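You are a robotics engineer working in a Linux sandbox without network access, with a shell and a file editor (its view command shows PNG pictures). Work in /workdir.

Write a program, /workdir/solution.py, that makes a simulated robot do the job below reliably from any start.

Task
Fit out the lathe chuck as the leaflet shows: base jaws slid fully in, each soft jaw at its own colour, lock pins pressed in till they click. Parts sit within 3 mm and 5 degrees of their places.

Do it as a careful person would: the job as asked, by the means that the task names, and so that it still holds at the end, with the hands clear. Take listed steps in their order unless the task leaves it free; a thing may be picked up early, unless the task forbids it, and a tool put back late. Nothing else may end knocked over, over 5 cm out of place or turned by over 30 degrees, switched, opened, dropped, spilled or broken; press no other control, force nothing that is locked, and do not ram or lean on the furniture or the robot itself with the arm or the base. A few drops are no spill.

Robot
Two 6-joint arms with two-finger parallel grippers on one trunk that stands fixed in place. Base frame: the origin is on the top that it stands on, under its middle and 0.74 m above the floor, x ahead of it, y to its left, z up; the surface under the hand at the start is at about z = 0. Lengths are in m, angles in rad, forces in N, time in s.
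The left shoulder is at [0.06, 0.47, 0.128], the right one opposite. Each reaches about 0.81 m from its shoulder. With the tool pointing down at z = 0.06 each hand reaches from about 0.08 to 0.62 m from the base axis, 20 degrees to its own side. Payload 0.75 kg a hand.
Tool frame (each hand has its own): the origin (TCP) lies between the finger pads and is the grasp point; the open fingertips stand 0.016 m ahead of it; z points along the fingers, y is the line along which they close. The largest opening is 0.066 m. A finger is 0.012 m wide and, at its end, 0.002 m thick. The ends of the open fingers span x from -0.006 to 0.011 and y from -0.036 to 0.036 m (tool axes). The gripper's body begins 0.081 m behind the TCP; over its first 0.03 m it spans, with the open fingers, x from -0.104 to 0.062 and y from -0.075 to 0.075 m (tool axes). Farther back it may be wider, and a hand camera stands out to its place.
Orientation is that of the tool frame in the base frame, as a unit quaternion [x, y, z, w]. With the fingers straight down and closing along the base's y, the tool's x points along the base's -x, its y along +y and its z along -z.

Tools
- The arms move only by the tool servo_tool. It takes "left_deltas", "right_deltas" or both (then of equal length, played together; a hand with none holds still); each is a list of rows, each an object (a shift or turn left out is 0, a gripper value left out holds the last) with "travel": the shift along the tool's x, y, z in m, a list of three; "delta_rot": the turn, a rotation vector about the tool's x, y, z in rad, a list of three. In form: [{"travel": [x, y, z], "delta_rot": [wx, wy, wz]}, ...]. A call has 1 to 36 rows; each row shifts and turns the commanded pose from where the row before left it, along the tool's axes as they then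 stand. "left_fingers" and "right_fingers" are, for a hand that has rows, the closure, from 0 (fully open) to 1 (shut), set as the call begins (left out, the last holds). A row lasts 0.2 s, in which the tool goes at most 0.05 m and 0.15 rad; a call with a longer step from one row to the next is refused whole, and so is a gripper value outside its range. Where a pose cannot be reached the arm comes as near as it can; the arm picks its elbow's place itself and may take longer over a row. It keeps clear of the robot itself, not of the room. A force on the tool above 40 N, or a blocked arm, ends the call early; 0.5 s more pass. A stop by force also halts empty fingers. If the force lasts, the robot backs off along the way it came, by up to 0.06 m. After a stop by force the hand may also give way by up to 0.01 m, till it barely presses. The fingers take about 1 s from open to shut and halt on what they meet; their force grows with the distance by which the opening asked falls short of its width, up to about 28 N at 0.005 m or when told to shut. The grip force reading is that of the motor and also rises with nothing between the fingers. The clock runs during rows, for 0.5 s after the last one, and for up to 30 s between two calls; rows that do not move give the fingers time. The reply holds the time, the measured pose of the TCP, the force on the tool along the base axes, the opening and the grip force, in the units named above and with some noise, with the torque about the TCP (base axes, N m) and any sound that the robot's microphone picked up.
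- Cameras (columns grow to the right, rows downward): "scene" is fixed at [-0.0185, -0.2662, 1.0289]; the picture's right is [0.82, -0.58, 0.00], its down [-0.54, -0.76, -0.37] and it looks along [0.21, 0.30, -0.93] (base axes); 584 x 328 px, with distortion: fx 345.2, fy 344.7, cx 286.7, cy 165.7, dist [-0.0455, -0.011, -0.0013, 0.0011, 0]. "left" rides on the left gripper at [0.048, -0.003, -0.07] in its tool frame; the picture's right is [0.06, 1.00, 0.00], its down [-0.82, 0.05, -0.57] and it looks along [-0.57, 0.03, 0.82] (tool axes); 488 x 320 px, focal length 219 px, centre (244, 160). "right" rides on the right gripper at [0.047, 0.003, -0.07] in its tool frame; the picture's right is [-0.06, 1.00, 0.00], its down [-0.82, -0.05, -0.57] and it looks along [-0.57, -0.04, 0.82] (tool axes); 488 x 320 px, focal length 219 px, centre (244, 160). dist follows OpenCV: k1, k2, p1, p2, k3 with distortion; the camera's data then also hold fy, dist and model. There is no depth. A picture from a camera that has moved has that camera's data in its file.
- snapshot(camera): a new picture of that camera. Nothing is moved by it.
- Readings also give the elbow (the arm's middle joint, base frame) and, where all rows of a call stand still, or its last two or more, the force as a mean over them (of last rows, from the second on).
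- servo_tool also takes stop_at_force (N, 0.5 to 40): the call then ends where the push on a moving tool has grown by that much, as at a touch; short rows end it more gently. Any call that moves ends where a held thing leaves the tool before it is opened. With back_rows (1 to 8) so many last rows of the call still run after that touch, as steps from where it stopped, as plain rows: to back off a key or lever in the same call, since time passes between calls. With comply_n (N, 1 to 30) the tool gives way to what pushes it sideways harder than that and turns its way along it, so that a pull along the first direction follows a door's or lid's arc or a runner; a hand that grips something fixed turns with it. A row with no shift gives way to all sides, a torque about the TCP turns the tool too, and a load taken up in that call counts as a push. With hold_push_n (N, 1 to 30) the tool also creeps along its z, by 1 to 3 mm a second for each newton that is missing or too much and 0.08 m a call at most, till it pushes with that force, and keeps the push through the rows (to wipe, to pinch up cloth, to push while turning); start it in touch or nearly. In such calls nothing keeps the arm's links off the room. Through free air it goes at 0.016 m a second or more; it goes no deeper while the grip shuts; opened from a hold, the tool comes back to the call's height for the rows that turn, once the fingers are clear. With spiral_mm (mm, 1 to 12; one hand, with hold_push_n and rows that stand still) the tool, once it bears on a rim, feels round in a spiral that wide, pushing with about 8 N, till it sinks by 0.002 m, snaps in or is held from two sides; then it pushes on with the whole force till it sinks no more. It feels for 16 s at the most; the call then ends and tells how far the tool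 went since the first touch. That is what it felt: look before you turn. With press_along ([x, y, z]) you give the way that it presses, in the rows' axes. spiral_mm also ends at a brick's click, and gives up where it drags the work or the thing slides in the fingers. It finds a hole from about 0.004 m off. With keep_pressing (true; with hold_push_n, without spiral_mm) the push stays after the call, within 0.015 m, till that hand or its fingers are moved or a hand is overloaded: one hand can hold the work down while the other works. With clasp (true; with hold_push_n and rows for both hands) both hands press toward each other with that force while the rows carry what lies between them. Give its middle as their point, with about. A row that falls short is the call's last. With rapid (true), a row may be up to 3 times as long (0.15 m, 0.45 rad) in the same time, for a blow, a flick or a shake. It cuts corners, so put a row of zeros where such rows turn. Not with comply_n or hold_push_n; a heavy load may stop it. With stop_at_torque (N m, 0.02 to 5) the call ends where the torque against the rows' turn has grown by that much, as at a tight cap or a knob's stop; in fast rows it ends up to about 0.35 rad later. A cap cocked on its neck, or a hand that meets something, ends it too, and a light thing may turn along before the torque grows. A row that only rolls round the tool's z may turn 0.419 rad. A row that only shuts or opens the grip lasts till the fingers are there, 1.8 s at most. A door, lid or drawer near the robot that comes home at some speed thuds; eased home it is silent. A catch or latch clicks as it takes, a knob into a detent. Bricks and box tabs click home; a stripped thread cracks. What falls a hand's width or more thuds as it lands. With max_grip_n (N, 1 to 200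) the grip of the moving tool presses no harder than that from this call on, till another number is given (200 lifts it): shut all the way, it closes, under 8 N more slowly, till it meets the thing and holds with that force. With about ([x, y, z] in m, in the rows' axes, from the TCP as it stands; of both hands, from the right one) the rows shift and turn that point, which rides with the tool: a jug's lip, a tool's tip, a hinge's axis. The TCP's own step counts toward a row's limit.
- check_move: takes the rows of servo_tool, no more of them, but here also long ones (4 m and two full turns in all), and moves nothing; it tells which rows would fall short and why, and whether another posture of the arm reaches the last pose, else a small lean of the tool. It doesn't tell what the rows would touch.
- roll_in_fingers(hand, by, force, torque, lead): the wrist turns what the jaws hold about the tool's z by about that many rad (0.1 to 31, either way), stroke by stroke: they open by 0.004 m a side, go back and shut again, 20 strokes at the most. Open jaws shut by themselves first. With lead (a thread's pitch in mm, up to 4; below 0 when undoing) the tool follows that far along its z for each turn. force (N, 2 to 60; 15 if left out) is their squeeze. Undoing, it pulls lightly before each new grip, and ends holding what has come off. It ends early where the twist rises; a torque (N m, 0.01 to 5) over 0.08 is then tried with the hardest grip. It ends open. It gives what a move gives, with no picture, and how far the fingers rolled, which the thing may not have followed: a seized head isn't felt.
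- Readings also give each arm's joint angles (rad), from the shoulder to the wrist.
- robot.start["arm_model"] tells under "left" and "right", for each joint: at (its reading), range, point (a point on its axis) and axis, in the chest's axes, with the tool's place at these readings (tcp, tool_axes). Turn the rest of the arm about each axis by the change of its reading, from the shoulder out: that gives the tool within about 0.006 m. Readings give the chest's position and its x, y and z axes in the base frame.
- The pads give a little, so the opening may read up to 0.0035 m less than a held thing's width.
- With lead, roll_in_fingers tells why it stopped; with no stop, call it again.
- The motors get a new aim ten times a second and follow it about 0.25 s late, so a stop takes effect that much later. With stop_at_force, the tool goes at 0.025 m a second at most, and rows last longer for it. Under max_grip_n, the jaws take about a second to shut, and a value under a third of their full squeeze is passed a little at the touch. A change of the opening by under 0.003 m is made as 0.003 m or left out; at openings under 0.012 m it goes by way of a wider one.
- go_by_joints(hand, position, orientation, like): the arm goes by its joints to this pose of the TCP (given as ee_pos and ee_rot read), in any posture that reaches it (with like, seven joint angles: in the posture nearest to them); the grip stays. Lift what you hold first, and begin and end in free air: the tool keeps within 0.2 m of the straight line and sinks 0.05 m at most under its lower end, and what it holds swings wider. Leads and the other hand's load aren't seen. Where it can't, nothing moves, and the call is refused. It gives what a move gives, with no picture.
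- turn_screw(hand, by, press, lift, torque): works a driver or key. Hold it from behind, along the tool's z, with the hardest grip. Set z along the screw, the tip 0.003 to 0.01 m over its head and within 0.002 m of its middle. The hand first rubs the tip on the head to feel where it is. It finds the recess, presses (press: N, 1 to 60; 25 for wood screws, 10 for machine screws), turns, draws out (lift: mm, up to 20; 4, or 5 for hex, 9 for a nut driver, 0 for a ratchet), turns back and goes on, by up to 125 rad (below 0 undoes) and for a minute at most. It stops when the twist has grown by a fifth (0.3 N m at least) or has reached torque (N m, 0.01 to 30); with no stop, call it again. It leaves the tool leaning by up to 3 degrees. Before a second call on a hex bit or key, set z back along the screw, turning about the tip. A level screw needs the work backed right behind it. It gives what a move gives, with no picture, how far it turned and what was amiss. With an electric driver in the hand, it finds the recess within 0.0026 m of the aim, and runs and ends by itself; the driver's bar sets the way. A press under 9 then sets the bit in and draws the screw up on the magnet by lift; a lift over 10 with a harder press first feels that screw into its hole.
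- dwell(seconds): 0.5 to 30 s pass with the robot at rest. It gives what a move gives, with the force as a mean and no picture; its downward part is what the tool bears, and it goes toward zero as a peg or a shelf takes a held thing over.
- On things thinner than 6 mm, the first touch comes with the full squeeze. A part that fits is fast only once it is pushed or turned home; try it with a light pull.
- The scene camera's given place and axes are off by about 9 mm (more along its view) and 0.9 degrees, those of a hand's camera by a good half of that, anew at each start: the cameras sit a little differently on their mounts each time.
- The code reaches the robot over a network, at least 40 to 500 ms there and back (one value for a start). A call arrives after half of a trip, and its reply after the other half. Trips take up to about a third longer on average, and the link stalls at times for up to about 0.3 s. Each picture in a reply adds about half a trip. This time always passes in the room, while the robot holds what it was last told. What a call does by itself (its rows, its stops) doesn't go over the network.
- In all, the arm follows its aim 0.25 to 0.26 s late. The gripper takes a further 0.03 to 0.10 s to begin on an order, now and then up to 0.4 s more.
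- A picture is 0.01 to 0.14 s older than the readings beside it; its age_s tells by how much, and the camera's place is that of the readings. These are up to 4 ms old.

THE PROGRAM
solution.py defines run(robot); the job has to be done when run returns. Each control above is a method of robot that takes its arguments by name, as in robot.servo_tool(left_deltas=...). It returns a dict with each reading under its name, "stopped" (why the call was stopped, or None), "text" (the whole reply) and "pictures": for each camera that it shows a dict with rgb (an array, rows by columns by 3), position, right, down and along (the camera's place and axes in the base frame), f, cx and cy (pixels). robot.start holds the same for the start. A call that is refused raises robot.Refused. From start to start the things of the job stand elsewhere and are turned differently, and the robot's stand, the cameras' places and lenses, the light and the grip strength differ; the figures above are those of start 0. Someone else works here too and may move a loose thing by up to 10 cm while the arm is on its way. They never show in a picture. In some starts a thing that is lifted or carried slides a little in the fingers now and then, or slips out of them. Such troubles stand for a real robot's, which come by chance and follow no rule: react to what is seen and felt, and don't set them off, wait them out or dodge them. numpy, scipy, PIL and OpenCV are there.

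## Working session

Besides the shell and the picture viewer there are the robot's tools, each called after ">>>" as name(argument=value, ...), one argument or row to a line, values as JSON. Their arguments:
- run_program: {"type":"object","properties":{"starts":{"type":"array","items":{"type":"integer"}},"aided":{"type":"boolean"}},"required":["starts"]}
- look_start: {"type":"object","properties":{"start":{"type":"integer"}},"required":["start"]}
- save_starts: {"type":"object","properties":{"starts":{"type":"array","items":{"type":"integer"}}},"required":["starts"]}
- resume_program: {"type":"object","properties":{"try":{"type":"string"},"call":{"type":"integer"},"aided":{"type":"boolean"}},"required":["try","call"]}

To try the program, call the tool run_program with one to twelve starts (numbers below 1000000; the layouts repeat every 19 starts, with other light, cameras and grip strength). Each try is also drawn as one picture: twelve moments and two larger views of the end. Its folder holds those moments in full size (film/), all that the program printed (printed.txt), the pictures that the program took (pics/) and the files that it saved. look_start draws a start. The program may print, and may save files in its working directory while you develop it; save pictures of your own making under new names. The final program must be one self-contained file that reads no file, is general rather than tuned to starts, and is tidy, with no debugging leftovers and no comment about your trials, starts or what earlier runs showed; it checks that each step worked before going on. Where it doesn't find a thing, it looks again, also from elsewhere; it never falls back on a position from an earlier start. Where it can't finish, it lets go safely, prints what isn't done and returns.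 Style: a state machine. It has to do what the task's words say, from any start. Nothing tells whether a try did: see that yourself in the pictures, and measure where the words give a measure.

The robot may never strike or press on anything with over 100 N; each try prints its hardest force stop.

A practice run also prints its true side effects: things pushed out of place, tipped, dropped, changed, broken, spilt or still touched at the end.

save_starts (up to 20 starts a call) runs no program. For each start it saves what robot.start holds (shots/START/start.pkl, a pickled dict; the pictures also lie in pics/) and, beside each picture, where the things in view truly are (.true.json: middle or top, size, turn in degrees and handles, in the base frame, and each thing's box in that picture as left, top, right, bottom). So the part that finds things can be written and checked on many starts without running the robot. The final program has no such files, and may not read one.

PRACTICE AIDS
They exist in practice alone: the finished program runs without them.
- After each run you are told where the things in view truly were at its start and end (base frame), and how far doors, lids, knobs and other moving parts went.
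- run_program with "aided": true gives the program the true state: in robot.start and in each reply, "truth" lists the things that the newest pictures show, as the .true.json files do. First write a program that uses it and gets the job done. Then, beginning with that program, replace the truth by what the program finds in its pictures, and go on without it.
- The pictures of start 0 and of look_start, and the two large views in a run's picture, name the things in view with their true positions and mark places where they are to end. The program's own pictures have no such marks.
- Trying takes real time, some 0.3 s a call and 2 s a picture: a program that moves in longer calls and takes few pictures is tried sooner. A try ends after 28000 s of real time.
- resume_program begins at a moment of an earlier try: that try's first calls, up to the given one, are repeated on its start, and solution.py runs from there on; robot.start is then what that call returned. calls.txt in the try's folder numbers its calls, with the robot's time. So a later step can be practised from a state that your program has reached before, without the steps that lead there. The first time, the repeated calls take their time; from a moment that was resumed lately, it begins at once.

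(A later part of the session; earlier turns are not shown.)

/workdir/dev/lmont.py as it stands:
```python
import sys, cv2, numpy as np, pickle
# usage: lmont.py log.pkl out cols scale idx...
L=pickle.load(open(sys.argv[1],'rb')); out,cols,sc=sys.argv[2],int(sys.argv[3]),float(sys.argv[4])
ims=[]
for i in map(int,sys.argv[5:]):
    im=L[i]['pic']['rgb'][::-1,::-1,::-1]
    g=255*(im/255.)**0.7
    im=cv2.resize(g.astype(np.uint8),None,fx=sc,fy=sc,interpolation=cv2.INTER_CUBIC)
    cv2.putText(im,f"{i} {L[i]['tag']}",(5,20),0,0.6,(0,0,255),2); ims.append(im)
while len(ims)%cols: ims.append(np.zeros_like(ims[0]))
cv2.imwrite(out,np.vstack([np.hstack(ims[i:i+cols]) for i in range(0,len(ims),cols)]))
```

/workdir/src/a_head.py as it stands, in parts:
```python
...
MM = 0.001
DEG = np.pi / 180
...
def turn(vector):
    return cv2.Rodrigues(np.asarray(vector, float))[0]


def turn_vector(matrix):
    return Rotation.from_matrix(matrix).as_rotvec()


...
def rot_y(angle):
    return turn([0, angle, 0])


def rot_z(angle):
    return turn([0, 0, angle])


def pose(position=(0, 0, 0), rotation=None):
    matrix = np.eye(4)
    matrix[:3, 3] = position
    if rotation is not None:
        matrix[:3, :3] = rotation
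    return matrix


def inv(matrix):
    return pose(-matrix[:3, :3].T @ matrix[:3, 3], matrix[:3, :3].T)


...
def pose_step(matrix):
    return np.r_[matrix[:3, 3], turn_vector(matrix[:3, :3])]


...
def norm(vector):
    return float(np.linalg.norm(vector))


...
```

View /workdir/view/a.png

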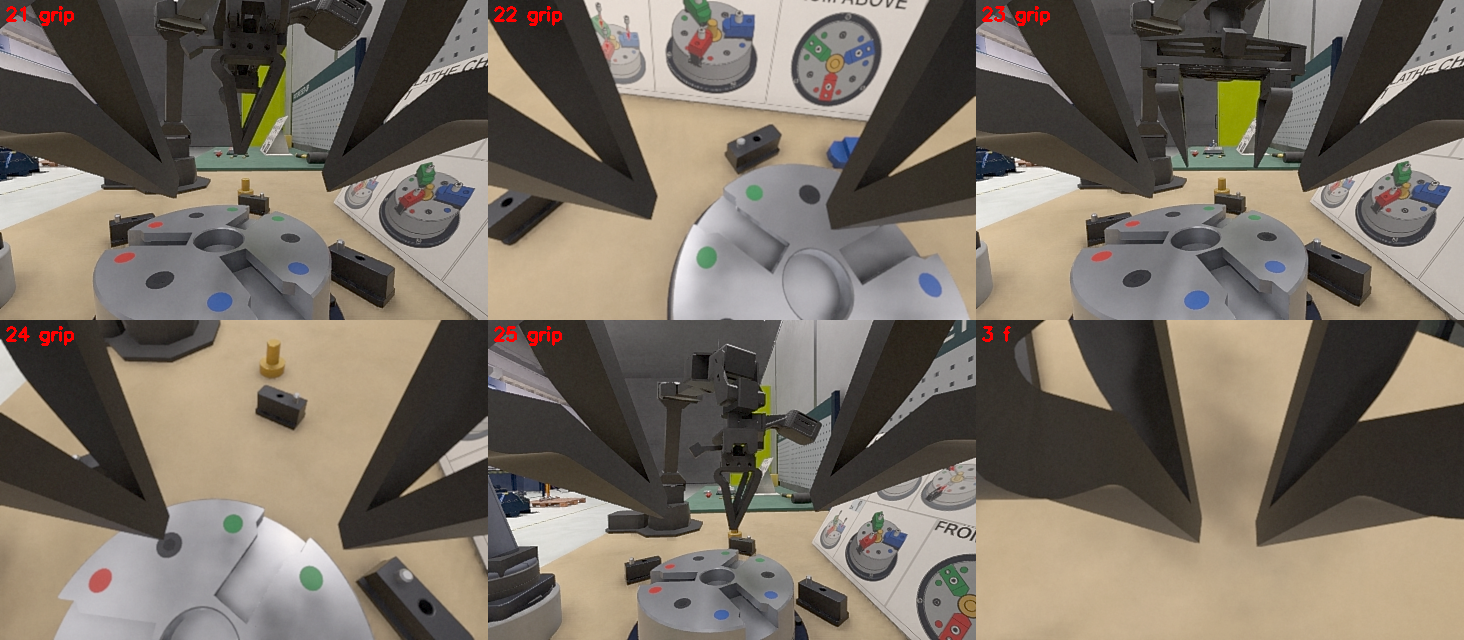

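```bash
cd /workdir; cat > src/c_arm.py <<'E'


# ---------------------------------------------------------------- the arms

SHOULDER = {"left": np.array([0.06, 0.47, 0.128]), "right": np.array([0.06, -0.47, 0.128])}
UPPER_ARM = np.array([0.0595, 0.0, 0.3])
FOREARM = 0.3
TOOL_LENGTH = 0.2
JOINT_AXES = (2, 1, 1, 2, 1, 2)
JOINT_LOW = np.array([-2.97, -1.70, 0.30, -2.97, -1.75, -2.97])
JOINT_HIGH = np.array([2.97, 1.15, 3.00, 2.97, 2.13, 2.97])
FULL_OPENING = 0.066
DOWN = np.diag([-1.0, 1.0, -1.0])


def links(hand, joints):
    """The frame of each joint, from the shoulder out, and last that of the tool."""
    frame, frames = pose(SHOULDER[hand]), []
    shifts = (0, 0, UPPER_ARM, 0, (0, 0, FOREARM), 0)
    for axis, shift, angle in zip(JOINT_AXES, shifts, joints):
        frame = frame @ pose(shift, turn(np.eye(3)[axis] * angle))
        frames.append(frame)
    return frames + [frame @ pose((0, 0, TOOL_LENGTH))]


def forward(hand, joints):
    return links(hand, joints)[-1]


def jacobian(hand, joints):
    *frames, tool = links(hand, joints)
    axes = np.array([frame[:3, axis] for frame, axis in zip(frames, JOINT_AXES)])
    levers = tool[:3, 3] - np.array([frame[:3, 3] for frame in frames])
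    return np.c_[np.cross(axes, levers), axes].T


def inverse(hand, tool):
    """The joint angles, elbow up, that bring the tool to this pose; None where it is out of reach."""
    wrist = tool[:3, 3] - TOOL_LENGTH * tool[:3, 2] - SHOULDER[hand]
    upper, skew = norm(UPPER_ARM), np.arctan2(UPPER_ARM[0], UPPER_ARM[2])
    cosine = (wrist @ wrist - upper ** 2 - FOREARM ** 2) / (2 * upper * FOREARM)
    if abs(cosine) >= 1:
        return None
    bend = np.arccos(cosine)
    lean = np.arctan2(norm(wrist[:2]), wrist[2]) - np.arctan2(FOREARM * np.sin(bend), upper + FOREARM * cosine)
    waist = np.arctan2(wrist[1], wrist[0])
    rest = (rot_z(waist) @ rot_y(lean + bend)).T @ tool[:3, :3]
    return np.array([waist, lean - skew, bend + skew, np.arctan2(rest[1, 2], rest[0, 2]),
                     np.arccos(np.clip(rest[2, 2], -1, 1)), np.arctan2(rest[2, 1], -rest[2, 0])])


def facing(yaw, pitch=0.0):
    """Fingers down, the camera looking toward yaw; a pitch swings the fingertips that way."""
    return rot_z(yaw) @ rot_y(-pitch) @ DOWN


class Arm:
    """One arm, moved along paths of joint angles with the slack of its joints taken out."""

    def __init__(self, robot, hand):
        self.robot, self.hand = robot, hand
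        self.offsets = np.zeros(6)
        self.read(robot.start)
        self.aim = self.joints.copy()
        self.sag = np.zeros(6)
        self.slack = np.array([0.08, 1.6, 0.47, 0.16, 0.16, 0.16]) * DEG

    def read(self, reply):
        """Takes the joint angles from a reply, sharpened by the tool's pose, which has more digits."""
        signs = (-1, 1, 1, -1, 1, -1) if self.hand == "left" else 1
        joints = np.array(reply[self.hand + "_joint angles"])[[0, 1, 3, 4, 5, 6]] * signs
        tool = forward(self.hand, joints)
        rotation = Rotation.from_quat(reply[self.hand + "_ee_rot"]).as_matrix()
        miss = np.r_[reply[self.hand + "_ee_pos"] - tool[:3, 3], turn_vector(rotation @ tool[:3, :3].T)]
        weights = 1 / np.repeat([0.12 * MM, 0.001], 3)
        system = np.vstack([jacobian(self.hand, joints) * weights[:, None], np.eye(6) / 0.0005])
        self.joints = joints + np.linalg.lstsq(system, np.r_[miss * weights, np.zeros(6)], rcond=None)[0]
        self.opening = reply[self.hand + "_gripper_width"]
        self.reply = reply

    def rows(self, aims):
        """Rows of servo_tool that lead the command through these joint angles."""
        rows = []
        for aim in aims:
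            whole = pose_step(inv(forward(self.hand, self.aim)) @ forward(self.hand, aim))
            count = 1 + int(max(norm(whole[:3]) / 0.045, norm(whole[3:]) / 0.135))
            poses = [forward(self.hand, between) for between in np.linspace(self.aim, aim, count + 1)]
            for before, after in zip(poses, poses[1:]):
                step = pose_step(inv(before) @ after)
                rows.append({"travel": step[:3].tolist(), "delta_rot": step[3:].tolist()})
            self.aim = np.array(aim)
        return rows

    def send(self, aims, **options):
        rows = self.rows(aims)
        for first in range(0, len(rows), 36):
            self.read(self.robot.servo_tool(**{self.hand + "_deltas": rows[first:first + 36]}, **options))
E
cat > dev/m1.py <<'E'

import pickle
np.set_printoptions(precision=2, suppress=True, linewidth=170)
def run(robot):
    rng=np.random.default_rng(1); log=[]
    for hand,sg in (('left',1),('right',-1)):
        A=Arm(robot,hand)
        def width(q):
            r=norm((links(hand,q)[4][:3,3]-SHOULDER[hand])[:2]); return A.slack*[1,r,1,1,1,1]
        def go(q,n,hold,tag):
            q0=A.joints.copy(); a0=A.aim.copy(); d=q-q0; s=np.clip(d/(0.03*DEG),-1,1); w=width(q)
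            A.send([x+s*w-A.sag for x in np.linspace(q0,q,n+1)[1:]]+[q+s*w-A.sag]*hold); q1=A.joints.copy(); r1=A.reply
            A.send([q-A.sag]*3)
            log.append(dict(hand=hand,tag=tag,q0=q0,a0=a0,q=q,s=s,w=w,sag=A.sag.copy(),q1=q1,q2=A.joints.copy(),r1=r1,r2=A.reply))
        def go1(q,n,hold,tag):
            q0=A.joints.copy(); a0=A.aim.copy(); d=q-q0; s=np.clip(d/(0.03*DEG),-1,1); w=width(q)
            A.send([x+s*w-A.sag for x in np.linspace(q0,q,n+1)[1:]]+[q+s*w-A.sag]*hold+[q-A.sag])
            log.append(dict(hand=hand,tag=tag,q0=q0,a0=a0,q=q,s=s,w=w,sag=A.sag.copy(),q2=A.joints.copy(),r2=A.reply))
        A.sag=np.array([0,-.2,-.15,0,0,0])*DEG*0
        for P,yaw,pitch in (((0.3,0.1*sg,0.17),-120*sg,0),((0.3,0.3*sg,0.12),0,0),((0.24,-0.02*sg,0.17),-60*sg,20)):
            T=pose(P,facing(yaw*DEG,pitch*DEG)); go(inverse(hand,T),10,2,'big')
            for i in range(14):
                T2=pose(np.array(P)+rng.normal(size=3)*(0.002 if i%3 else 0.008),T[:3,:3]@turn(rng.normal(size=3)*0.3*DEG))
                (go if i<4 else go1)(inverse(hand,T2),2,1+i%3 if i>=4 else 2,'small')
        go(inverse(hand,pose((0.33,0.47*sg,0.25),facing(0))),12,1,'big')
    pickle.dump(log,open('mv.pkl','wb'))
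E
cat src/a_head.py src/c_arm.py dev/m1.py > solution.py
```

```text
(no output)
```

>>> run_program(
  starts=[0,4],
)

```text
start 0: the program ran to its end; ended at 231 s after 124 calls; force stops 0; side effects: none; picture: runs/008_start0/film.png
truly, at the start (base frame, m): brass work stop middle [0.271, 0.352, 0.022], turned -129.0 degrees; base jaw middle [0.102, 0.142, 0.02], turned -148.0 degrees; red soft jaw middle [0.222, -0.232, 0.012], turned -92.0 degrees; base jaw middle [0.285, 0.251, 0.02], turned -29.0 degrees; blue soft jaw middle [0.39, -0.081, 0.012], turned -85.0 degrees; base jaw middle [0.381, 0.039, 0.02], turned 127.0 degrees; green soft jaw middle [0.115, -0.141, 0.012], turned -3.0 degrees; lock pin middle [0.108, -0.31, 0.007], turned -164.0 degrees; lock pin middle [0.242, -0.399, 0.007], turned 159.0 degrees; lock pin middle [0.301, -0.365, 0.007], turned -71.0 degrees; leaflet middle [0.552, 0.076, 0.133], turned -91.0 degrees; black pin stand middle [0.255, -0.305, 0.02], turned -90.0 degrees
truly, at the end (base frame, m): brass work stop middle [0.271, 0.352, 0.022], turned -129.0 degrees; base jaw middle [0.102, 0.142, 0.02], turned -148.0 degrees; red soft jaw middle [0.222, -0.232, 0.012], turned -92.0 degrees; base jaw middle [0.285, 0.251, 0.02], turned -29.0 degrees; blue soft jaw middle [0.39, -0.081, 0.012], turned -85.0 degrees; base jaw middle [0.381, 0.039, 0.02], turned 127.0 degrees; green soft jaw middle [0.115, -0.141, 0.012], turned -3.0 degrees; lock pin middle [0.108, -0.31, 0.007], turned -164.0 degrees; lock pin middle [0.242, -0.399, 0.007], turned 159.0 degrees; lock pin middle [0.301, -0.365, 0.007], turned -71.0 degrees; black pin stand middle [0.255, -0.305, 0.02], turned -90.0 degrees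; safety goggles middle [0.62, -0.5, 0.037], turned -102.0 degrees; oil can middle [0.62, 0.5, 0.093], turned -70.0 degrees

start 4: the program ran to its end; ended at 205 s after 124 calls; force stops 0; side effects: none; picture: runs/008_start4/film.png
truly, at the start (base frame, m): brass work stop middle [0.321, 0.254, 0.022], turned 13.0 degrees; base jaw middle [0.032, 0.235, 0.02], turned 100.0 degrees; red soft jaw middle [0.282, -0.104, 0.012], turned 83.0 degrees; base jaw middle [0.133, 0.208, 0.02], turned -131.0 degrees; blue soft jaw middle [0.323, -0.185, 0.012], turned -36.0 degrees; base jaw middle [0.232, 0.274, 0.02], turned -49.0 degrees; green soft jaw middle [0.027, -0.128, 0.012], turned 139.0 degrees; lock pin middle [0.146, -0.312, 0.007], turned -69.0 degrees; lock pin middle [0.225, -0.34, 0.007], turned -114.0 degrees; lock pin middle [0.317, -0.296, 0.007], turned -57.0 degrees; safety goggles middle [0.57, -0.45, 0.037], turned -102.0 degrees; leaflet middle [0.524, -0.024, 0.133], turned -75.0 degrees; black pin stand middle [0.205, -0.255, 0.02], turned -90.0 degrees
truly, at the end (base frame, m): brass work stop middle [0.321, 0.254, 0.022], turned 13.0 degrees; base jaw middle [0.032, 0.235, 0.02], turned 100.0 degrees; red soft jaw middle [0.282, -0.104, 0.012], turned 83.0 degrees; base jaw middle [0.133, 0.208, 0.02], turned -131.0 degrees; blue soft jaw middle [0.323, -0.185, 0.012], turned -36.0 degrees; base jaw middle [0.232, 0.274, 0.02], turned -49.0 degrees; green soft jaw middle [0.027, -0.128, 0.012], turned 139.0 degrees; lock pin middle [0.146, -0.312, 0.007], turned -69.0 degrees; lock pin middle [0.225, -0.34, 0.007], turned -114.0 degrees; lock pin middle [0.317, -0.296, 0.007], turned -57.0 degrees; safety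 goggles middle [0.57, -0.45, 0.037], turned -102.0 degrees; oil can middle [0.57, 0.55, 0.093], turned -70.0 degrees; black pin stand middle [0.205, -0.255, 0.02], turned -90.0 degrees
```

```bash
cd /workdir; ls runs
```

```text
002_start1
003_start0
004_start0
005_start0
006_start0
007_start0
007_start7
008_start0
008_start4
```

```bash
cd /workdir; cat > dev/t.py <<'E'
exec(open('/workdir/src/a_head.py').read()); exec(open('/workdir/src/c_arm.py').read())
import pickle
np.set_printoptions(precision=2, suppress=True, linewidth=200, sign=' ', floatmode='fixed')
for run in ('008_start0','008_start4'):
  L=pickle.load(open(f'runs/{run}/mv.pkl','rb'))
  X={};
  for i,l in enumerate(L):
    h=l['hand']
    if run=='008_start0' and i<31:
        e=(forward(h,l['q2'])[:3,3]-forward(h,l['q'])[:3,3])/MM
        print(i,l['tag'][0],'d',(l['q']-l['q0'])[:5]/DEG,'e',(l['q2']-l['q'])[:5]/DEG,e.round(1), ('rel',(l['q2']-l['q1'])[1:3]/DEG) if 'q1' in l else '')
    for q,r,aim in ([(l['q1'],l['r1'],l['q']+l['s']*l['w'])] if 'q1' in l else [])+[(l['q2'],l['r2'],l['q'])]:
        F=np.r_[r.get(h+'_mean force',r[h+'_ft_force']),r[h+'_ft_torque']]
        X.setdefault(h,[]).append(np.r_[aim-q,jacobian(h,q).T@F])
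  for h,x in X.items():
    x=np.array(x)
    for j in range(6):
        p=np.polyfit(x[:,j],x[:,6+j],1); print(run,h,j,'k %.1f b %.3f'%tuple(p),'res deg %.3f'%(np.std(np.polyval(p,x[:,j])-x[:,6+j])/abs(p[0])/DEG),'spread %.2f'%(x[:,j].std()/DEG))
E
python3 dev/t.py
```

```text
0 b d [  5.28 -15.85  42.97   0.10 -28.07] e [-0.08  0.04  0.54  0.18 -0.22] [-0.80  1.20 -3.10] ('rel', array([-0.01,  0.23]))
1 s d [ 0.66 -1.05  0.43  0.24  0.02] e [-0.03 -0.01  0.44 -0.03 -0.08] [-1.10  1.10 -2.20] ('rel', array([-0.02,  0.02]))
2 s d [-0.57  0.75 -1.16 -0.42  0.37] e [ 0.05 -0.07  0.27 -0.16 -0.10] [-0.50  0.60 -0.80] ('rel', array([ 0.00, -0.01]))
3 s d [-0.18  0.37 -0.39  0.12  0.00] e [-0.04  0.13  0.20 -0.06 -0.29] [-0.30 -0.50 -2.00] ('rel', array([ 0.00, -0.02]))
4 s d [-0.81 -0.41  0.02  0.52  0.30] e [-0.05  0.00  0.28  0.02  0.01] [-0.90  0.80 -1.50] ('rel', array([-0.01,  0.01]))
5 s d [ 0.14  0.25 -0.58 -0.28 -0.16] e [-0.07  0.31 -0.05 -0.03 -0.09] [-0.20 -1.00 -2.10] 
6 s d [ 1.33  1.00 -1.81 -0.19  1.36] e [-0.12 -0.03  0.33 -0.08  0.11] [-1.90  0.80 -1.50] 
7 s d [-1.43  0.41 -1.31 -0.16 -0.29] e [-0.05  0.08  0.15 -0.05 -0.03] [-0.70  0.10 -1.40] 
8 s d [ 1.10 -1.45  2.18  0.39 -0.76] e [-0.06  0.11  0.07 -0.13  0.04] [-1.00 -0.20 -1.20] 
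9 s d [ 0.32 -0.70  0.65  0.44 -0.31] e [ 0.03 -0.00  0.46 -0.20 -0.30] [-0.80  0.40 -2.30] 
10 s d [ 0.15  2.30 -5.15 -0.45  2.64] e [-0.10  0.12  0.37 -0.10 -0.13] [-1.50  0.10 -2.90] 
11 s d [-0.24 -2.37  4.76  0.64 -2.85] e [-0.03  0.40  0.01  0.07 -0.19] [ 0.50 -0.70 -3.10] 
12 s d [ 0.10 -0.14 -0.13  0.02  0.56] e [-0.12  0.09  0.15  0.21 -0.24] [-0.00 -0.40 -1.40] 
13 s d [-0.09 -1.74  1.25 -0.72  0.45] e [-0.27  0.08  0.53  0.20 -0.45] [-1.40 -0.30 -3.40] 
14 s d [ 0.58  1.52 -2.78 -0.45  0.74] e [-0.11  0.01  0.30  0.05 -0.02] [-1.20  0.60 -1.60] 
15 b d [ 21.71 -24.66  41.36   0.42 -16.82] e [ 0.01  0.36  0.12 -0.51 -0.31] [-0.60 -1.50 -2.40] ('rel', array([-0.06,  0.04]))
16 s d [ 1.68  0.61 -0.09  0.43 -0.57] e [ 0.13 -0.16  0.07 -0.41 -0.18] [-0.10 -0.70  0.50] ('rel', array([-0.00,  0.02]))
17 s d [-1.47 -0.38 -0.50  0.36  1.35] e [ 0.09 -0.08  0.04 -0.44  0.06] [-0.90 -0.60  0.20] ('rel', array([-0.02, -0.01]))
18 s d [-0.49 -0.31  0.92  0.61 -1.16] e [ 0.18  0.08  0.21 -0.59 -0.06] [-1.30 -0.20 -1.40] ('rel', array([-0.02,  0.03]))
19 s d [ 0.57 -1.70 -1.10  0.62  2.52] e [ 0.23 -0.10  0.41 -0.64 -0.35] [-1.30 -0.20 -1.50] ('rel', array([-0.02, -0.03]))
20 s d [-0.59  2.30 -0.44  0.57 -1.62] e [ 0.23 -0.30  0.38 -0.59 -0.24] [-1.40  0.10 -0.30] 
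21 s d [-0.62 -0.41  0.39  0.66 -0.08] e [ 0.32  0.02  0.17 -0.64  0.04] [-1.10  0.30 -0.90] 
22 s d [-0.44  5.06 -1.96 -0.09 -2.48] e [ 0.09 -0.35  0.53 -0.33 -0.18] [-2.10  0.90 -0.60] 
23 s d [-0.16 -5.00  1.60  1.19  2.89] e [ 0.03 -0.02  0.19 -0.72 -0.01] [-2.10 -1.20 -0.80] 
24 s d [ 0.02  0.29 -0.74  0.81  0.36] e [ 0.20 -0.26  0.61 -0.39 -0.29] [-2.00  1.10 -1.60] 
25 s d [-1.19  1.85 -0.57 -0.26 -1.68] e [ 0.20 -0.34  0.55 -0.60 -0.22] [-2.30  0.60 -0.80] 
26 s d [ 1.05 -0.86 -0.97  0.81  2.11] e [ 0.03 -0.61  0.73 -0.35 -0.31] [-2.90  0.90 -0.40] 
27 s d [-0.31  0.91 -0.71  0.83  0.06] e [-0.02 -0.25  0.39 -0.40 -0.08] [-2.30 -0.10 -0.60] 
28 s d [-0.56 -0.32  3.36 -0.08 -2.94] e [-0.04 -0.11  0.23 -0.36 -0.04] [-1.70 -0.40 -0.50] 
29 s d [ 1.08  0.01 -3.98 -0.00  4.05] e [ 0.35 -0.07  0.61 -0.43 -0.26] [-1.70  1.70 -2.60] 
30 b d [-36.61  27.89 -44.09   5.24  -4.04] e [-0.38 -0.37  0.79  0.31 -0.05] [-3.40  2.10 -1.50] ('rel', array([ 0.01, -0.02]))
008_start0 left 0 k 0.5 b 0.040 res deg 16.260 spread 0.33
008_start0 left 1 k 8.1 b 0.090 res deg 1.454 spread 0.40
008_start0 left 2 k -67.8 b -0.537 res deg 0.352 spread 0.33
008_start0 left 3 k 0.6 b 0.010 res deg 6.679 spread 0.36
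008_start0 left 4 k -17.5 b -0.094 res deg 1.136 spread 0.18
008_start0 left 5 k -0.1 b 0.001 res deg 7.505 spread 0.40
008_start0 right 0 k -25.2 b -0.065 res deg 0.333 spread 0.16
008_start0 right 1 k -6.6 b -0.028 res deg 2.156 spread 0.47
008_start0 right 2 k -55.0 b -0.153 res deg 0.362 spread 0.30
008_start0 right 3 k 0.5 b -0.007 res deg 10.989 spread 0.27
008_start0 right 4 k 0.9 b -0.157 res deg 16.692 spread 0.25
008_start0 right 5 k -0.0 b -0.000 res deg 24.507 spread 0.23
008_start4 left 0 k -0.5 b 0.046 res deg 17.575 spread 0.30
008_start4 left 1 k 4.3 b 0.141 res deg 3.227 spread 0.37
008_start4 left 2 k -68.5 b -0.562 res deg 0.324 spread 0.31
008_start4 left 3 k 0.6 b 0.025 res deg 9.051 spread 0.39
008_start4 left 4 k -4.1 b -0.006 res deg 4.439 spread 0.19
008_start4 left 5 k -0.6 b -0.001 res deg 2.231 spread 0.38
008_start4 right 0 k -4.4 b 0.047 res deg 2.176 spread 0.14
008_start4 right 1 k -0.3 b 0.062 res deg 53.768 spread 0.47
008_start4 right 2 k -66.5 b 0.056 res deg 0.339 spread 0.28
008_start4 right 3 k -4.2 b 0.070 res deg 1.027 spread 0.24
008_start4 right 4 k -6.0 b -0.184 res deg 2.923 spread 0.23
008_start4 right 5 k -1.2 b 0.001 res deg 0.972 spread 0.22
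```

```bash
cd /workdir; cat > dev/t.py <<'E'
exec(open('/workdir/src/a_head.py').read()); exec(open('/workdir/src/c_arm.py').read())
import pickle
np.set_printoptions(precision=2, suppress=True, linewidth=200, sign=' ', floatmode='fixed')
E=[];S=[];Dd=[];C=[];H=[];M=[]
for run in ('008_start0','008_start4'):
  L=pickle.load(open(f'runs/{run}/mv.pkl','rb'))
  for off in (0,15,30,46,61,76):
    c=L[off+1:off+15]; h=c[0]['hand']
    e=np.array([l['q2']-l['q'] for l in c])/DEG; s=np.array([l['s'] for l in c]); d=np.array([l['q']-l['q0'] for l in c])/DEG
    r=e.copy(); ws=[]
    for j in range(6):
        p=np.polyfit(s[:,j],e[:,j],1); r[:,j]-=np.polyval(p,s[:,j]); ws.append(c[0]['w'][j]/DEG-p[0])
    J=jacobian(h,c[0]['q']); x=r*DEG@J.T
    print(run,h[0],'b',e.mean(0),'w',np.array(ws),'res',r.std(0),'mm',x[:,:3].std(0)/MM)
    E.append(r);S.append(s);Dd.append(d); H+=[2]*4+[1+i%3 for i in range(4,14)]
E,S,Dd=map(np.vstack,(E,S,Dd)); H=np.array(H)
print(np.corrcoef(E.T)); print('vs s'); print(np.corrcoef(E.T,S.T)[:6,6:]); print('vs d'); print(np.corrcoef(E.T,Dd.T)[:6,6:])
for h in (1,2,3): print(h,(E*S)[H==h].mean(0),E[H==h].std(0))
print('lag',[np.corrcoef(E[1:,j],E[:-1,j])[0,1].round(2) for j in range(6)])
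E
python3 dev/t.py; python3 -c "
import pickle;L=pickle.load(open('/workdir/runs/008_start0/mv.pkl','rb'));print(L[20]['r2']['text'])"
```

```text
008_start0 l b [-0.07  0.09  0.25 -0.02 -0.13 -0.03] w [ 0.08  0.71  0.43  0.16  0.16  0.17] res [ 0.07  0.12  0.16  0.12  0.15  0.15] mm [ 0.64  0.62  0.66]
008_start0 l b [ 0.15 -0.18  0.36 -0.49 -0.15  0.36] w [ 0.05  0.55  0.59  0.21  0.18  0.09] res [ 0.11  0.16  0.18  0.12  0.13  0.17] mm [ 0.79  0.63  0.88]
008_start0 l b [-0.14  0.10  0.29  0.18 -0.01 -0.06] w [ 0.08  0.78  0.46  0.12  0.07  0.10] res [ 0.11  0.08  0.26  0.11  0.22  0.20] mm [ 0.83  0.83  0.99]
008_start0 r b [ 0.13  0.47  0.06 -0.30  0.15  0.09] w [ 0.10  0.69  0.37  0.17  0.07  0.13] res [ 0.09  0.20  0.17  0.12  0.13  0.11] mm [ 0.84  0.75  1.25]
008_start0 r b [ 0.07  0.17 -0.04 -0.00  0.11  0.08] w [ 0.20  0.49  0.33  0.21  0.15  0.28] res [ 0.17  0.11  0.10  0.09  0.14  0.29] mm [ 0.69  0.70  0.56]
008_start0 r b [ 0.08  0.86 -0.20 -0.50  0.30  0.18] w [ 0.15  0.74  0.37  0.24  0.09  0.23] res [ 0.06  0.25  0.23  0.10  0.13  0.16] mm [ 0.50  0.74  1.93]
008_start4 l b [ 0.05 -0.04  0.36 -0.04 -0.16  0.20] w [ 0.16  0.77  0.45  0.23  0.16  0.15] res [ 0.09  0.10  0.15  0.11  0.11  0.11] mm [ 0.58  0.49  0.60]
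008_start4 l b [ 0.34 -0.27  0.46 -0.56 -0.26  0.65] w [ 0.13  0.52  0.48  0.21  0.15  0.11] res [ 0.15  0.10  0.13  0.12  0.10  0.18] mm [ 0.82  0.46  0.59]
008_start4 l b [-0.11 -0.08  0.58  0.19 -0.10 -0.02] w [ 0.17  0.77  0.43  0.20  0.03  0.16] res [ 0.06  0.08  0.17  0.08  0.14  0.16] mm [ 0.61  0.53  0.96]
008_start4 r b [ 0.19  0.63 -0.03 -0.59  0.10  0.18] w [ 0.13  0.65  0.50  0.07  0.16  0.16] res [ 0.08  0.19  0.13  0.11  0.13  0.08] mm [ 0.76  0.50  1.24]
008_start4 r b [ 0.20  0.26 -0.14 -0.35  0.17  0.40] w [ 0.17  0.51  0.45  0.10  0.22  0.20] res [ 0.06  0.12  0.14  0.07  0.11  0.16] mm [ 0.54  0.48  0.55]
008_start4 r b [ 0.08  1.06 -0.36 -0.69  0.39  0.13] w [ 0.12  0.72  0.50  0.16  0.06  0.15] res [ 0.07  0.21  0.15  0.11  0.15  0.20] mm [ 0.63  0.50  1.65]
[[ 1.00  0.14 -0.04 -0.32  0.01  0.57]
 [ 0.14  1.00 -0.52 -0.08  0.21  0.10]
 [-0.04 -0.52  1.00 -0.07 -0.58 -0.05]
 [-0.32 -0.08 -0.07  1.00  0.01 -0.32]
 [ 0.01  0.21 -0.58  0.01  1.00  0.02]
 [ 0.57  0.10 -0.05 -0.32  0.02  1.00]]
vs s
[[ 0.00 -0.10  0.17  0.16 -0.18 -0.04]
 [-0.06  0.00  0.22 -0.05 -0.28 -0.11]
 [ 0.02  0.10  0.00  0.00  0.13  0.03]
 [-0.04  0.02 -0.03 -0.00  0.03  0.01]
 [ 0.06  0.08  0.03 -0.11 -0.00  0.09]
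 [ 0.02  0.01 -0.02  0.18 -0.01 -0.00]]
vs d
[[-0.07 -0.10  0.17  0.10 -0.14 -0.09]
 [ 0.02 -0.19  0.18 -0.04 -0.09  0.06]
 [ 0.01  0.05 -0.07  0.05  0.05  0.00]
 [-0.06  0.10 -0.01 -0.08 -0.03 -0.09]
 [ 0.03  0.05 -0.08 -0.08  0.03  0.08]
 [ 0.03 -0.09  0.03  0.12  0.03 -0.01]]
1 [-0.01 -0.01 -0.01  0.02 -0.01  0.01] [ 0.09  0.17  0.16  0.10  0.15  0.16]
2 [ 0.00  0.02  0.02 -0.00  0.01  0.00] [ 0.10  0.15  0.18  0.10  0.13  0.17]
3 [-0.00 -0.04 -0.05 -0.01 -0.03 -0.02] [ 0.11  0.15  0.15  0.11  0.15  0.18]
lag [np.float64(0.13), np.float64(-0.05), np.float64(0.15), np.float64(0.07), np.float64(0.06), np.float64(-0.17)]
clock: 57.5
left_ee_pos: [0.302, 0.2999, 0.1185]
left_ee_rot: [-0.001, 1.0, -0.005, -0.001]
left_ft_force: [0.9, -0.5, 0.3]
left_ft_torque: [0.03, 0.02, 0.03]
left_gripper_width: 0.0661
left_gripper_force: 0.1
left_joint angles: [0.606, -0.136, 0.0, 2.101, 0.01, 1.173, 0.602]
left_elbow: [0.0749, 0.46, 0.433]
right_ee_pos: [0.2879, -0.3042, 0.3481]
right_ee_rot: [0.0, 1.0, -0.003, -0.005]
right_ft_force: [0.3, 0.4, 0.6]
right_ft_torque: [-0.02, -0.04, 0.01]
right_gripper_width: 0.0661
right_gripper_force: 0.1
right_joint angles: [0.628, -0.175, 0.0, 1.354, 0.002, 1.974, 0.628]
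right_elbow: [0.0651, -0.4661, 0.4341]
left joints allow a turn about the tool's z of: [3.665, -2.443]
chest position: [0.0001, -0.0001, 0.1279]
chest axes: [[1.0, 0.0, 0.0], [0.0, 1.0, 0.0], [0.0, 0.0, 1.0]]
```

```bash
cd /workdir; cat >> dev/t.py <<'E'
n=len(E)//2
print('between runs',[np.corrcoef(E[:n,j],E[n:,j])[0,1].round(2) for j in range(6)])
E
python3 dev/t.py | tail -1; grep -n "hold\|down\|up " runs/006_start0/printed.txt | head -20
```

```text
between runs [np.float64(0.16), np.float64(0.6), np.float64(0.32), np.float64(-0.06), np.float64(0.05), np.float64(0.01)]
2:hold t 7.3 cmd [0. 0. 0.] at [-0.7  0.8  4.6] rot [-0.9 -0.4  0.2] F [0.15, -0.21, 1.21]
3:hold t 9.1 cmd [0. 0. 0.] at [-0.8  1.   4.1] rot [-0.9 -0.4  0.2] F [0.23, -0.68, 1.12]
4:hold t 10.9 cmd [0. 0. 0.] at [-0.8  1.   3.5] rot [-0.8 -0.2  0.2] F [0.01, -0.19, 0.83]
41:up t 48.6 cmd [ 0.  0. 40.] at [-1.   2.  28.9] rot [0.8 0.7 0. ] F [0.7, -0.7, -1.0]
42:down0.002 t 53.7 cmd [0. 0. 0.] at [ 0.5 -0.7  6.5] rot [-1.  -0.4  0. ] F [-0.2, -0.4, 0.8]
43:up t 54.9 cmd [ 0.  0. 40.] at [-2.6  1.7 27.3] rot [0.8 0.7 0. ] F [0.5, -0.2, -2.0]
44:down0.005 t 57.5 cmd [0. 0. 0.] at [-0.4 -0.6  6.1] rot [-0.9 -0.4  0.1] F [0.7, -0.9, 0.5]
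45:up t 58.7 cmd [ 0.  0. 40.] at [-0.9  0.5 30.2] rot [0.6 0.6 0.2] F [-0.5, -0.2, -1.4]
46:down0.02 t 60.1 cmd [0. 0. 0.] at [-0.6 -0.3  5.7] rot [-0.9 -0.3  0.1] F [1.0, 0.6, 0.8]
```

```bash
cd /workdir; cat dev/e5.py | tail -32; tail -32 runs/007_start0/printed.txt | cut -c1-200
```

```text
def run(robot):
    L=Arm(robot,'left'); Q=Arm(robot,'right'); rng=np.random.default_rng(0); out=[]
    def rec(A,tag,tgt):
        out.append(dict(h=A.h,tag=tag,t=A.rep['clock'],c=ik(A.h,A.cp,A.cR),tgt=tgt,q=qread(A),p=A.p,R=A.R,F=A.rep[A.h+'_ft_force'],M=A.rep[A.h+'_ft_torque']))
    for A,p0,R in ((L,[0.3,0.06,0.15],tool(-120,0)),(Q,[0.2,-0.25,0.13],tool(40,25))):
        A.go(p0,R,quiet=True); q0=ik(A.h,A.cp,A.cR); rec(A,'arr',q0); q=q0
        for i in range(24):
            q=q0+(q-q0)*0.6+rng.normal(size=6)*D*rng.choice([0.4,1.0]); qpath(A,[q]); rec(A,'step',q)
        for i in range(3):
            for amp,hold in ((1.0,1),(1.0,2),(0.6,2)):
                q=q0+rng.normal(size=6)*D*1.0
                a=np.array([0.5,1,1.4,0.8,0.8,0.6])*D*amp*[1,1,-1,1,1,1]
                qs=[q]+[q+a*s*(-1)**k for k,s in enumerate(np.linspace(1,0.2,9)) for _ in range(hold)]+[q]
                qpath(A,qs); rec(A,'dith%g_%d'%(amp,hold),q)
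        A.go([0.3,0.4 if A is L else -0.4,0.2],tool(0,0),quiet=True)
    pickle.dump(out,open('dyn.pkl','wb'))
```

```bash
cd /workdir; grep -v "^ax\|^yaw\|^pitch" runs/006_start0/printed.txt | tail -20 | cut -c1-200; cat runs/007_start0/printed.txt | cut -c1-200 | head; grep -n -i "stop\|blocked\|short" runs/00[3-7]*/printed.txt | cut -c1-260 | head
```

```text
arrive t 5.5 cmd [0. 0. 0.] at [-0.6  0.4  5.9] rot [-0.9 -0.4  0.1] F [0.4, -0.1, 1.7]
hold t 7.3 cmd [0. 0. 0.] at [-0.7  0.8  4.6] rot [-0.9 -0.4  0.2] F [0.15, -0.21, 1.21]
hold t 9.1 cmd [0. 0. 0.] at [-0.8  1.   4.1] rot [-0.9 -0.4  0.2] F [0.23, -0.68, 1.12]
hold t 10.9 cmd [0. 0. 0.] at [-0.8  1.   3.5] rot [-0.8 -0.2  0.2] F [0.01, -0.19, 0.83]
up t 48.6 cmd [ 0.  0. 40.] at [-1.   2.  28.9] rot [0.8 0.7 0. ] F [0.7, -0.7, -1.0]
down0.002 t 53.7 cmd [0. 0. 0.] at [ 0.5 -0.7  6.5] rot [-1.  -0.4  0. ] F [-0.2, -0.4, 0.8]
up t 54.9 cmd [ 0.  0. 40.] at [-2.6  1.7 27.3] rot [0.8 0.7 0. ] F [0.5, -0.2, -2.0]
down0.005 t 57.5 cmd [0. 0. 0.] at [-0.4 -0.6  6.1] rot [-0.9 -0.4  0.1] F [0.7, -0.9, 0.5]
up t 58.7 cmd [ 0.  0. 40.] at [-0.9  0.5 30.2] rot [0.6 0.6 0.2] F [-0.5, -0.2, -1.4]
down0.02 t 60.1 cmd [0. 0. 0.] at [-0.6 -0.3  5.7] rot [-0.9 -0.3  0.1] F [1.0, 0.6, 0.8]
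runs/003_start0/printed.txt:25:dict_keys(['stopped', 'text', 'clock', 'left_ee_pos', 'left_ee_rot', 'left_ft_force', 'left_mean force', 'left_ft_torque', 'left_gripper_width', 'left_gripper_force', 'left_joint angles', 'left_elbow', 'right_ee_pos', 'right_ee_r
runs/003_start0/printed.txt:31:dict_keys(['stopped', 'text', 'taken', 'pictures'])
```

```bash
cd /workdir; cat > dev/m2.py <<'E'

import pickle
np.set_printoptions(precision=1, suppress=True, linewidth=170)
def run(robot):
    A=Arm(robot,'left'); h='left'; out=[]
    def to(P,R,n=3,hold=0,**kw):
        q=inverse(h,pose(P,R)); A.send(list(np.linspace(A.aim,q,n+1)[1:])+[q]*hold,**kw)
    def show(tag):
        r=A.reply; print(tag,'t',r['clock'],'aim',forward(h,A.aim)[:3,3]/MM,'at',forward(h,A.joints)[:3,3]/MM,'dq',(A.joints-A.aim)/DEG,'F',r.get('left_mean force',r['left_ft_force']),r['stopped'], [l for l in r['text'].split('\n') if not l.startswith(('left_','right_','chest','clock','left joints'))])
    R=facing(-60*DEG); x,y=0.2,0.25
    to((x,y,0.06),R,12,left_fingers=1); show('above')
    for z in (0.005,-0.01,-0.03):
        to((x,y,z),R,8,2); show('push')
        to((x,y,z),R,3); show(' hold')
        to((x,y,z),R,3); show(' hold')
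        to((x,y,0.06),R,4,2); show(' lift')
        T=forward(h,A.joints); A.read(robot.go_by_joints(hand=h,position=[x,y,0.06],orientation=Rotation.from_matrix(R).as_quat().tolist())); show(' gbj')
        to((x,y,0.08),R,2,1); show(' up'); to((x,y,0.06),R,2,1); show(' dn')
    to((x,y,0.0),R,6,0,stop_at_force=4); show('touch'); to((x,y,0.0),R,3); show(' hold'); to((x,y,0.06),R,4,2); show(' lift')
    A.read(robot.go_by_joints(hand=h,position=[x,y,0.03],orientation=Rotation.from_matrix(R).as_quat().tolist())); A.aim=inverse(h,pose((x,y,.03),R)); show(' gbj')
    to((x,y,0.012),R,2); show('near'); to((x,y,0.012),R,15,hold_push_n=25); show('hp25');to((x,y,0.012),R,3); show(' hold'); to((x,y,0.08),R,4,2); show(' lift')
    A.aim=A.joints.copy()
    for P,yaw,pitch in (((0.22,0.16,0.16),-140,35),((0.2,0.2,0.3),-135,50),((0.1,0.25,0.2),-110,40),((0.25,0.1,0.35),-150,60)):
        to((P[0],P[1],max(P[2],.2)),facing(yaw*DEG,pitch*DEG),14); to(P,facing(yaw*DEG,pitch*DEG),2,1,left_fingers=0); show('mast')
        out.append(dict(tag='mast',hand=h,pic=robot.snapshot(camera=h)['pictures'][h],q=A.reply['left_joint angles']))
    pickle.dump(out,open('log.pkl','wb'))
    to((0.2,0.2,0.1),facing(-135*DEG),14)
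    for z in (0.03,0.1,0.2,0.3,0.4):
      for yaw in (-135,45,-45):
        a0=A.aim.copy(); qs=[inverse(h,pose((0.2,0.2,z),facing(yaw*DEG)))]
        if qs[0] is None: continue
        r0=A.rows(np.linspace(a0,qs[0],4)[1:]) if 0 else None
        T0=forward(h,a0); T1=pose((0.2,0.2,z),facing(yaw*DEG)); st=pose_step(inv(T0)@T1)
        rows=[{'travel':st[:3].tolist(),'delta_rot':st[3:].tolist()}]+[{'travel':(T1[:3,:3].T@[-.00707,-.00707,0]).tolist()}]*26
        t=robot.check_move(left_deltas=rows)['text']; print(z,yaw,t[:330].replace('\n','|'))
E
cat src/a_head.py src/c_arm.py dev/m2.py > solution.py
```

```text
(no output)
```

>>> run_program(
  starts=[0],
)

```text
start 0: the program ran to its end; ended at 83 s after 58 calls; force stops 3, the hardest at 56 N; side effects: none; picture: runs/009_start0/film.png
truly, at the start (base frame, m): brass work stop middle [0.271, 0.352, 0.022], turned -129.0 degrees; base jaw middle [0.102, 0.142, 0.02], turned -148.0 degrees; red soft jaw middle [0.222, -0.232, 0.012], turned -92.0 degrees; base jaw middle [0.285, 0.251, 0.02], turned -29.0 degrees; blue soft jaw middle [0.39, -0.081, 0.012], turned -85.0 degrees; base jaw middle [0.381, 0.039, 0.02], turned 127.0 degrees; green soft jaw middle [0.115, -0.141, 0.012], turned -3.0 degrees; lock pin middle [0.108, -0.31, 0.007], turned -164.0 degrees; lock pin middle [0.242, -0.399, 0.007], turned 159.0 degrees; lock pin middle [0.301, -0.365, 0.007], turned -71.0 degrees; leaflet middle [0.552, 0.076, 0.133], turned -91.0 degrees; black pin stand middle [0.255, -0.305, 0.02], turned -90.0 degrees
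truly, at the end (base frame, m): base jaw middle [0.102, 0.142, 0.02], turned -148.0 degrees; red soft jaw middle [0.222, -0.232, 0.012], turned -92.0 degrees; blue soft jaw middle [0.39, -0.081, 0.012], turned -85.0 degrees; base jaw middle [0.381, 0.039, 0.02], turned 127.0 degrees; green soft jaw middle [0.115, -0.141, 0.012], turned -3.0 degrees; lock pin middle [0.108, -0.31, 0.007], turned -164.0 degrees; lock pin middle [0.242, -0.399, 0.007], turned 159.0 degrees; lock pin middle [0.301, -0.365, 0.007], turned -71.0 degrees; black pin stand middle [0.255, -0.305, 0.02], turned -90.0 degrees; leaflet middle [0.552, 0.076, 0.133], turned -91.0 degrees
8  99.7 355.4] dq [ 0.   0.3 -1.5 -0.3  0.4 -0.7] F [-2.83, 2.31, -1.95] None ['stops so far: 3, the hardest at 56 N']
0.03 -135 left hand would fall short: row 18, 19, 20, 21, 22, 23, 24, 25, 26, 27 (row 18: the arm would meet the robot's body; short by 0.008 m and 0.0 rad; no clear posture reaches the last pose from here)
0.03 45 left hand would fall short: row 23, 24, 25, 26, 27 (row 23: the arm would meet the robot's body; short by 0.013 m and 0.0 rad; no clear posture reaches the last pose from here)
0.03 -45 left hand would fall short: row 20, 21, 22, 23, 24, 25, 26, 27 (row 20: the arm would meet the robot's body; short by 0.008 m and 0.0 rad; no clear posture reaches the last pose from here)
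0.1 -135 left hand would fall short: row 20, 21, 22, 23, 24, 25, 26, 27 (row 20: the arm would meet the robot's body; short by 0.003 m and 0.0 rad; no clear posture reaches the last pose from here; it does with the tool turned by [0.0, 0.262, 0.0] rad about the base axes)
0.1 45 left hand would fall short: row 26, 27 (row 26: the arm would meet the robot's body; short by 0.005 m and 0.0 rad; another posture of the arm reaches the last pose)
0.1 -45 left hand would fall short: row 23, 24, 25, 26, 27 (row 23: the arm would meet the robot's body; short by 0.009 m and 0.0 rad; no clear posture reaches the last pose from here)
0.2 -135 every row is in reach
0.2 45 every row is in reach
0.2 -45 left hand would fall short: row 26, 27 (row 26: the arm would meet the robot's body; short by 0.004 m and 0.0 rad; no clear posture reaches the last pose from here; it does with the tool turned by [-0.192, 0.192, 0.0] rad about the base axes)
0.3 -135 every row is in reach
0.3 45 every row is in reach
0.3 -45 every row is in reach
0.4 -135 left hand would fall short: row 7, 8, 9, 10, 11, 12, 13, 14, 15, 16, 17, 18, 19, 20, 21, 22, 23, 24, 25, 26, 27 (row 7: joint 5 at its end (1 is at the shoulder); short by 0.01 m and 0.0 rad; no clear posture reaches the last pose from here)
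0.4 45 left hand would fall short: row 5, 6, 7, 8, 9, 10, 11, 12, 13, 14, 15, 16, 17, 18, 19, 20, 21, 22, 23, 24, 25, 26, 27 (row 5: joint 5 at its end (1 is at the shoulder); short by 0.01 m and 0.0 rad; no clear posture reaches the last pose from here)
0.4 -45 left hand would fall short: row 6, 7, 8, 9, 10, 11, 12, 13, 14, 15, 16, 17, 18, 19, 20, 21, 22, 23, 24, 25, 26, 27 (row 6: joint 5 at its end (1 is at the shoulder); short by 0.012 m and 0.0 rad; no clear posture reaches the last pose from here)
```

```bash
cd /workdir; head -36 runs/009_start0/printed.txt | sed "s/'stops so far[^]]*//" | cut -c1-330; python3 dev/lmont.py runs/009_start0/log.pkl view/a.png 2 1.2 0 1 2 3
```

```text
above t 3.1 aim [200. 250.  60.] at [200.  250.4  58.9] dq [ 0.1 -0.   0.3 -0.1 -0.5  0. ] F [-0.4, -2.9, -0.5] None []
push t 5.9 aim [200. 250.   5.] at [201.9 246.6  16.2] dq [ 0.2 -1.9 -0.7 -0.5  1.5  0.8] F [-5.52, 8.63, 34.45] stopped in row 10 (left hand): the force on the tool passed its limit at 42 N (the readings are from after the stop); the commanded pose is now the measured one []
 hold t 7.3 aim [200. 250.   5.] at [202.2 246.8  16.2] dq [ 0.3 -1.9 -0.7 -0.6  1.5  0.9] F [-0.2, -0.13, -0.11] None []
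 hold t 8.7 aim [200. 250.   5.] at [202.2 246.8  16.2] dq [ 0.3 -1.9 -0.7 -0.6  1.5  0.9] F [-0.33, 0.4, -0.24] None []
 lift t 10.7 aim [200. 250.  60.] at [199.8 250.4  65.2] dq [ 0.3 -0.8 -0.4 -0.5  1.1  0.7] F [0.22, 0.2, -1.6] None []
 gbj t 11.8 aim [200. 250.  60.] at [199.7 250.5  60.5] dq [ 0.   0.  -0.1 -0.   0.4  0. ] F [0.4, -0.8, 1.0] None []
 up t 13.2 aim [200. 250.  80.] at [196.5 254.9  70.9] dq [-0.1  1.1  0.9  0.  -0.2 -0.1] F [0.2, -0.3, -1.9] None []
 dn t 14.6 aim [200. 250.  60.] at [199.6 249.9  59. ] dq [-0.1  0.3 -0.1  0.   0.1 -0. ] F [0.2, -0.1, 0.4] None []
push t 16.9 aim [200. 250. -10.] at [200.6 247.6  16.1] dq [-0.1 -4.1 -2.1 -0.2  6.3  0.1] F [-0.5, 0.0, 3.8] stopped in row 8 (left hand): the force on the tool passed its limit at 45 N (the readings are from after the stop); the commanded pose is now the measured one []
 hold t 18.3 aim [200. 250. -10.] at [200.5 247.5  16.1] dq [-0.1 -4.1 -2.1 -0.3  6.3  0.1] F [-0.63, 0.88, 0.81] None []
 hold t 19.7 aim [200. 250. -10.] at [200.5 247.6  16.2] dq [-0.  -4.1 -2.1 -0.3  6.4  0.2] F [-0.42, 0.55, 0.05] None []
 lift t 21.8 aim [200. 250.  60.] at [199.6 248.8  80.1] dq [-0.1 -1.4 -3.1 -0.2  5.8  0.1] F [0.3, -0.09, -1.83] None []
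 gbj t 22.9 aim [200. 250.  60.] at [198.9 249.9  60.2] dq [-0.1 -0.1  0.1 -0.2  0.1  0.1] F [0.6, -0.3, 1.5] None []
 up t 24.3 aim [200. 250.  80.] at [196.2 254.8  71.4] dq [-0.   1.   1.  -0.2 -0.2  0.2] F [-0.4, -0.2, -1.7] None []
 dn t 25.7 aim [200. 250.  60.] at [198.8 250.8  60. ] dq [-0.  -0.1  0.1 -0.2  0.2  0.2] F [-0.3, -0.6, 1.8] None []
push t 27.7 aim [200. 250. -30.] at [201.4 247.1  16.1] dq [ 0.1 -7.8 -3.  -0.4 11.   0.2] F [-0.4, 2.3, -0.1] stopped in row 6 (left hand): the force on the tool passed its limit at 56 N (the readings are from after the stop); the commanded pose is now the measured one []
 hold t 29.1 aim [200. 250. -30.] at [201.4 247.2  16.1] dq [ 0.1 -7.8 -3.  -0.4 11.   0.2] F [-0.46, 0.64, 0.32] None []
 hold t 30.6 aim [200. 250. -30.] at [201.3 247.2  16.2] dq [ 0.1 -7.8 -3.1 -0.4 11.1  0.2] F [-0.62, 0.74, 0.26] None []
 lift t 32.6 aim [200. 250.  60.] at [200.9 248.4 101.5] dq [ 0.2 -3.5 -5.7 -0.3 10.3  0.2] F [0.25, -0.04, -1.47] None []
 gbj t 33.8 aim [200. 250.  60.] at [199.7 250.6  60.1] dq [ 0.1 -0.1  0.1 -0.2  0.   0.3] F [-0.6, -0.8, 2.2] None []
 up t 35.2 aim [200. 250.  80.] at [196.4 255.4  69.8] dq [ 0.   1.   1.3 -0.1 -0.8  0.1] F [-0.3, 0.0, -2.1] None []
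 dn t 36.6 aim [200. 250.  60.] at [199.1 250.9  58. ] dq [-0.   0.1  0.4 -0.1 -0.3  0. ] F [0.3, 0.0, 0.9] None []
touch t 39.7 aim [200. 250.  -0.] at [200.1 249.4  15.9] dq [ 0.1 -2.6 -1.1 -0.3  3.8  0.3] F [0.1, 1.0, 3.2] stopped in row 6 (left hand): the force on the tool changed by as much as was asked; the commanded pose now lies on the row's line, as far along as the tool got []
 hold t 41.1 aim [200. 250.  -0.] at [200.  249.4  16.1] dq [ 0.1 -2.6 -1.1 -0.4  3.8  0.4] F [-0.61, 0.75, 1.67] None []
 lift t 43.1 aim [200. 250.  60.] at [198.6 251.6  70.6] dq [ 0.1 -1.  -1.4 -0.3  3.4  0.2] F [-0.24, -0.17, -1.9] None []
 gbj t 44.4 aim [200. 250.  30.] at [200.4 249.9  30.2] dq [ 0.   0.  -0.1  0.1  0.1 -0.1] F [-0.1, 0.2, 1.7] None []
near t 45.6 aim [200. 250.  12.] at [200.  250.3  15.9] dq [-0.  -0.7 -0.2  0.1  0.9 -0.1] F [-3.4, 5.5, 26.3] None []
hp25 t 49.4 aim [200. 250.  12.] at [200.  250.3  15.9] dq [-0.  -0.7 -0.2  0.1  0.9 -0.1] F [-3.44, 5.98, 26.28] None []
 hold t 50.8 aim [200. 250.  12.] at [200.  250.2  16. ] dq [-0.  -0.8 -0.1  0.1  0.8 -0.1] F [-3.61, 5.5, 27.87] None []
 lift t 52.9 aim [200. 250.  80.] at [196.9 255.7  71.7] dq [-0.   0.8  1.1  0.1 -0.3 -0.2] F [0.11, -0.08, -2.13] None []
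mast t 57.9 aim [220. 160. 160.] at [222.3 158.1 169.4] dq [ 0.1 -0.6 -1.2 -0.1  0.7 -0.3] F [-0.1, -0.4, 1.0] None []
mast t 63.4 aim [200. 200. 300.] at [202.1 201.3 299.2] dq [ 0.5  0.5 -0.3 -0.   0.6  0.7] F [0.08, -0.36, -1.84] None []
mast t 68.9 aim [100. 250. 200.] at [101.7 245.8 205.4] dq [-0.1  0.6 -1.  -0.4 -0.1  0.7] F [1.5, -0.73, 1.16] None []
mast t 74.4 aim [250. 100. 350.] at [250.8  99.7 355.4] dq [ 0.   0.3 -1.5 -0.3  0.4 -0.7] F [-2.83, 2.31, -1.95] None []
0.03 -135 left hand would fall short: row 18, 19, 20, 21, 22, 23, 24, 25, 26, 27 (row 18: the arm would meet the robot's body; short by 0.008 m and 0.0 rad; no clear posture reaches the last pose from here)
0.03 45 left hand would fall short: row 23, 24, 25, 26, 27 (row 23: the arm would meet the robot's body; short by 0.013 m and 0.0 rad; no clear posture reaches the last pose from here)
```

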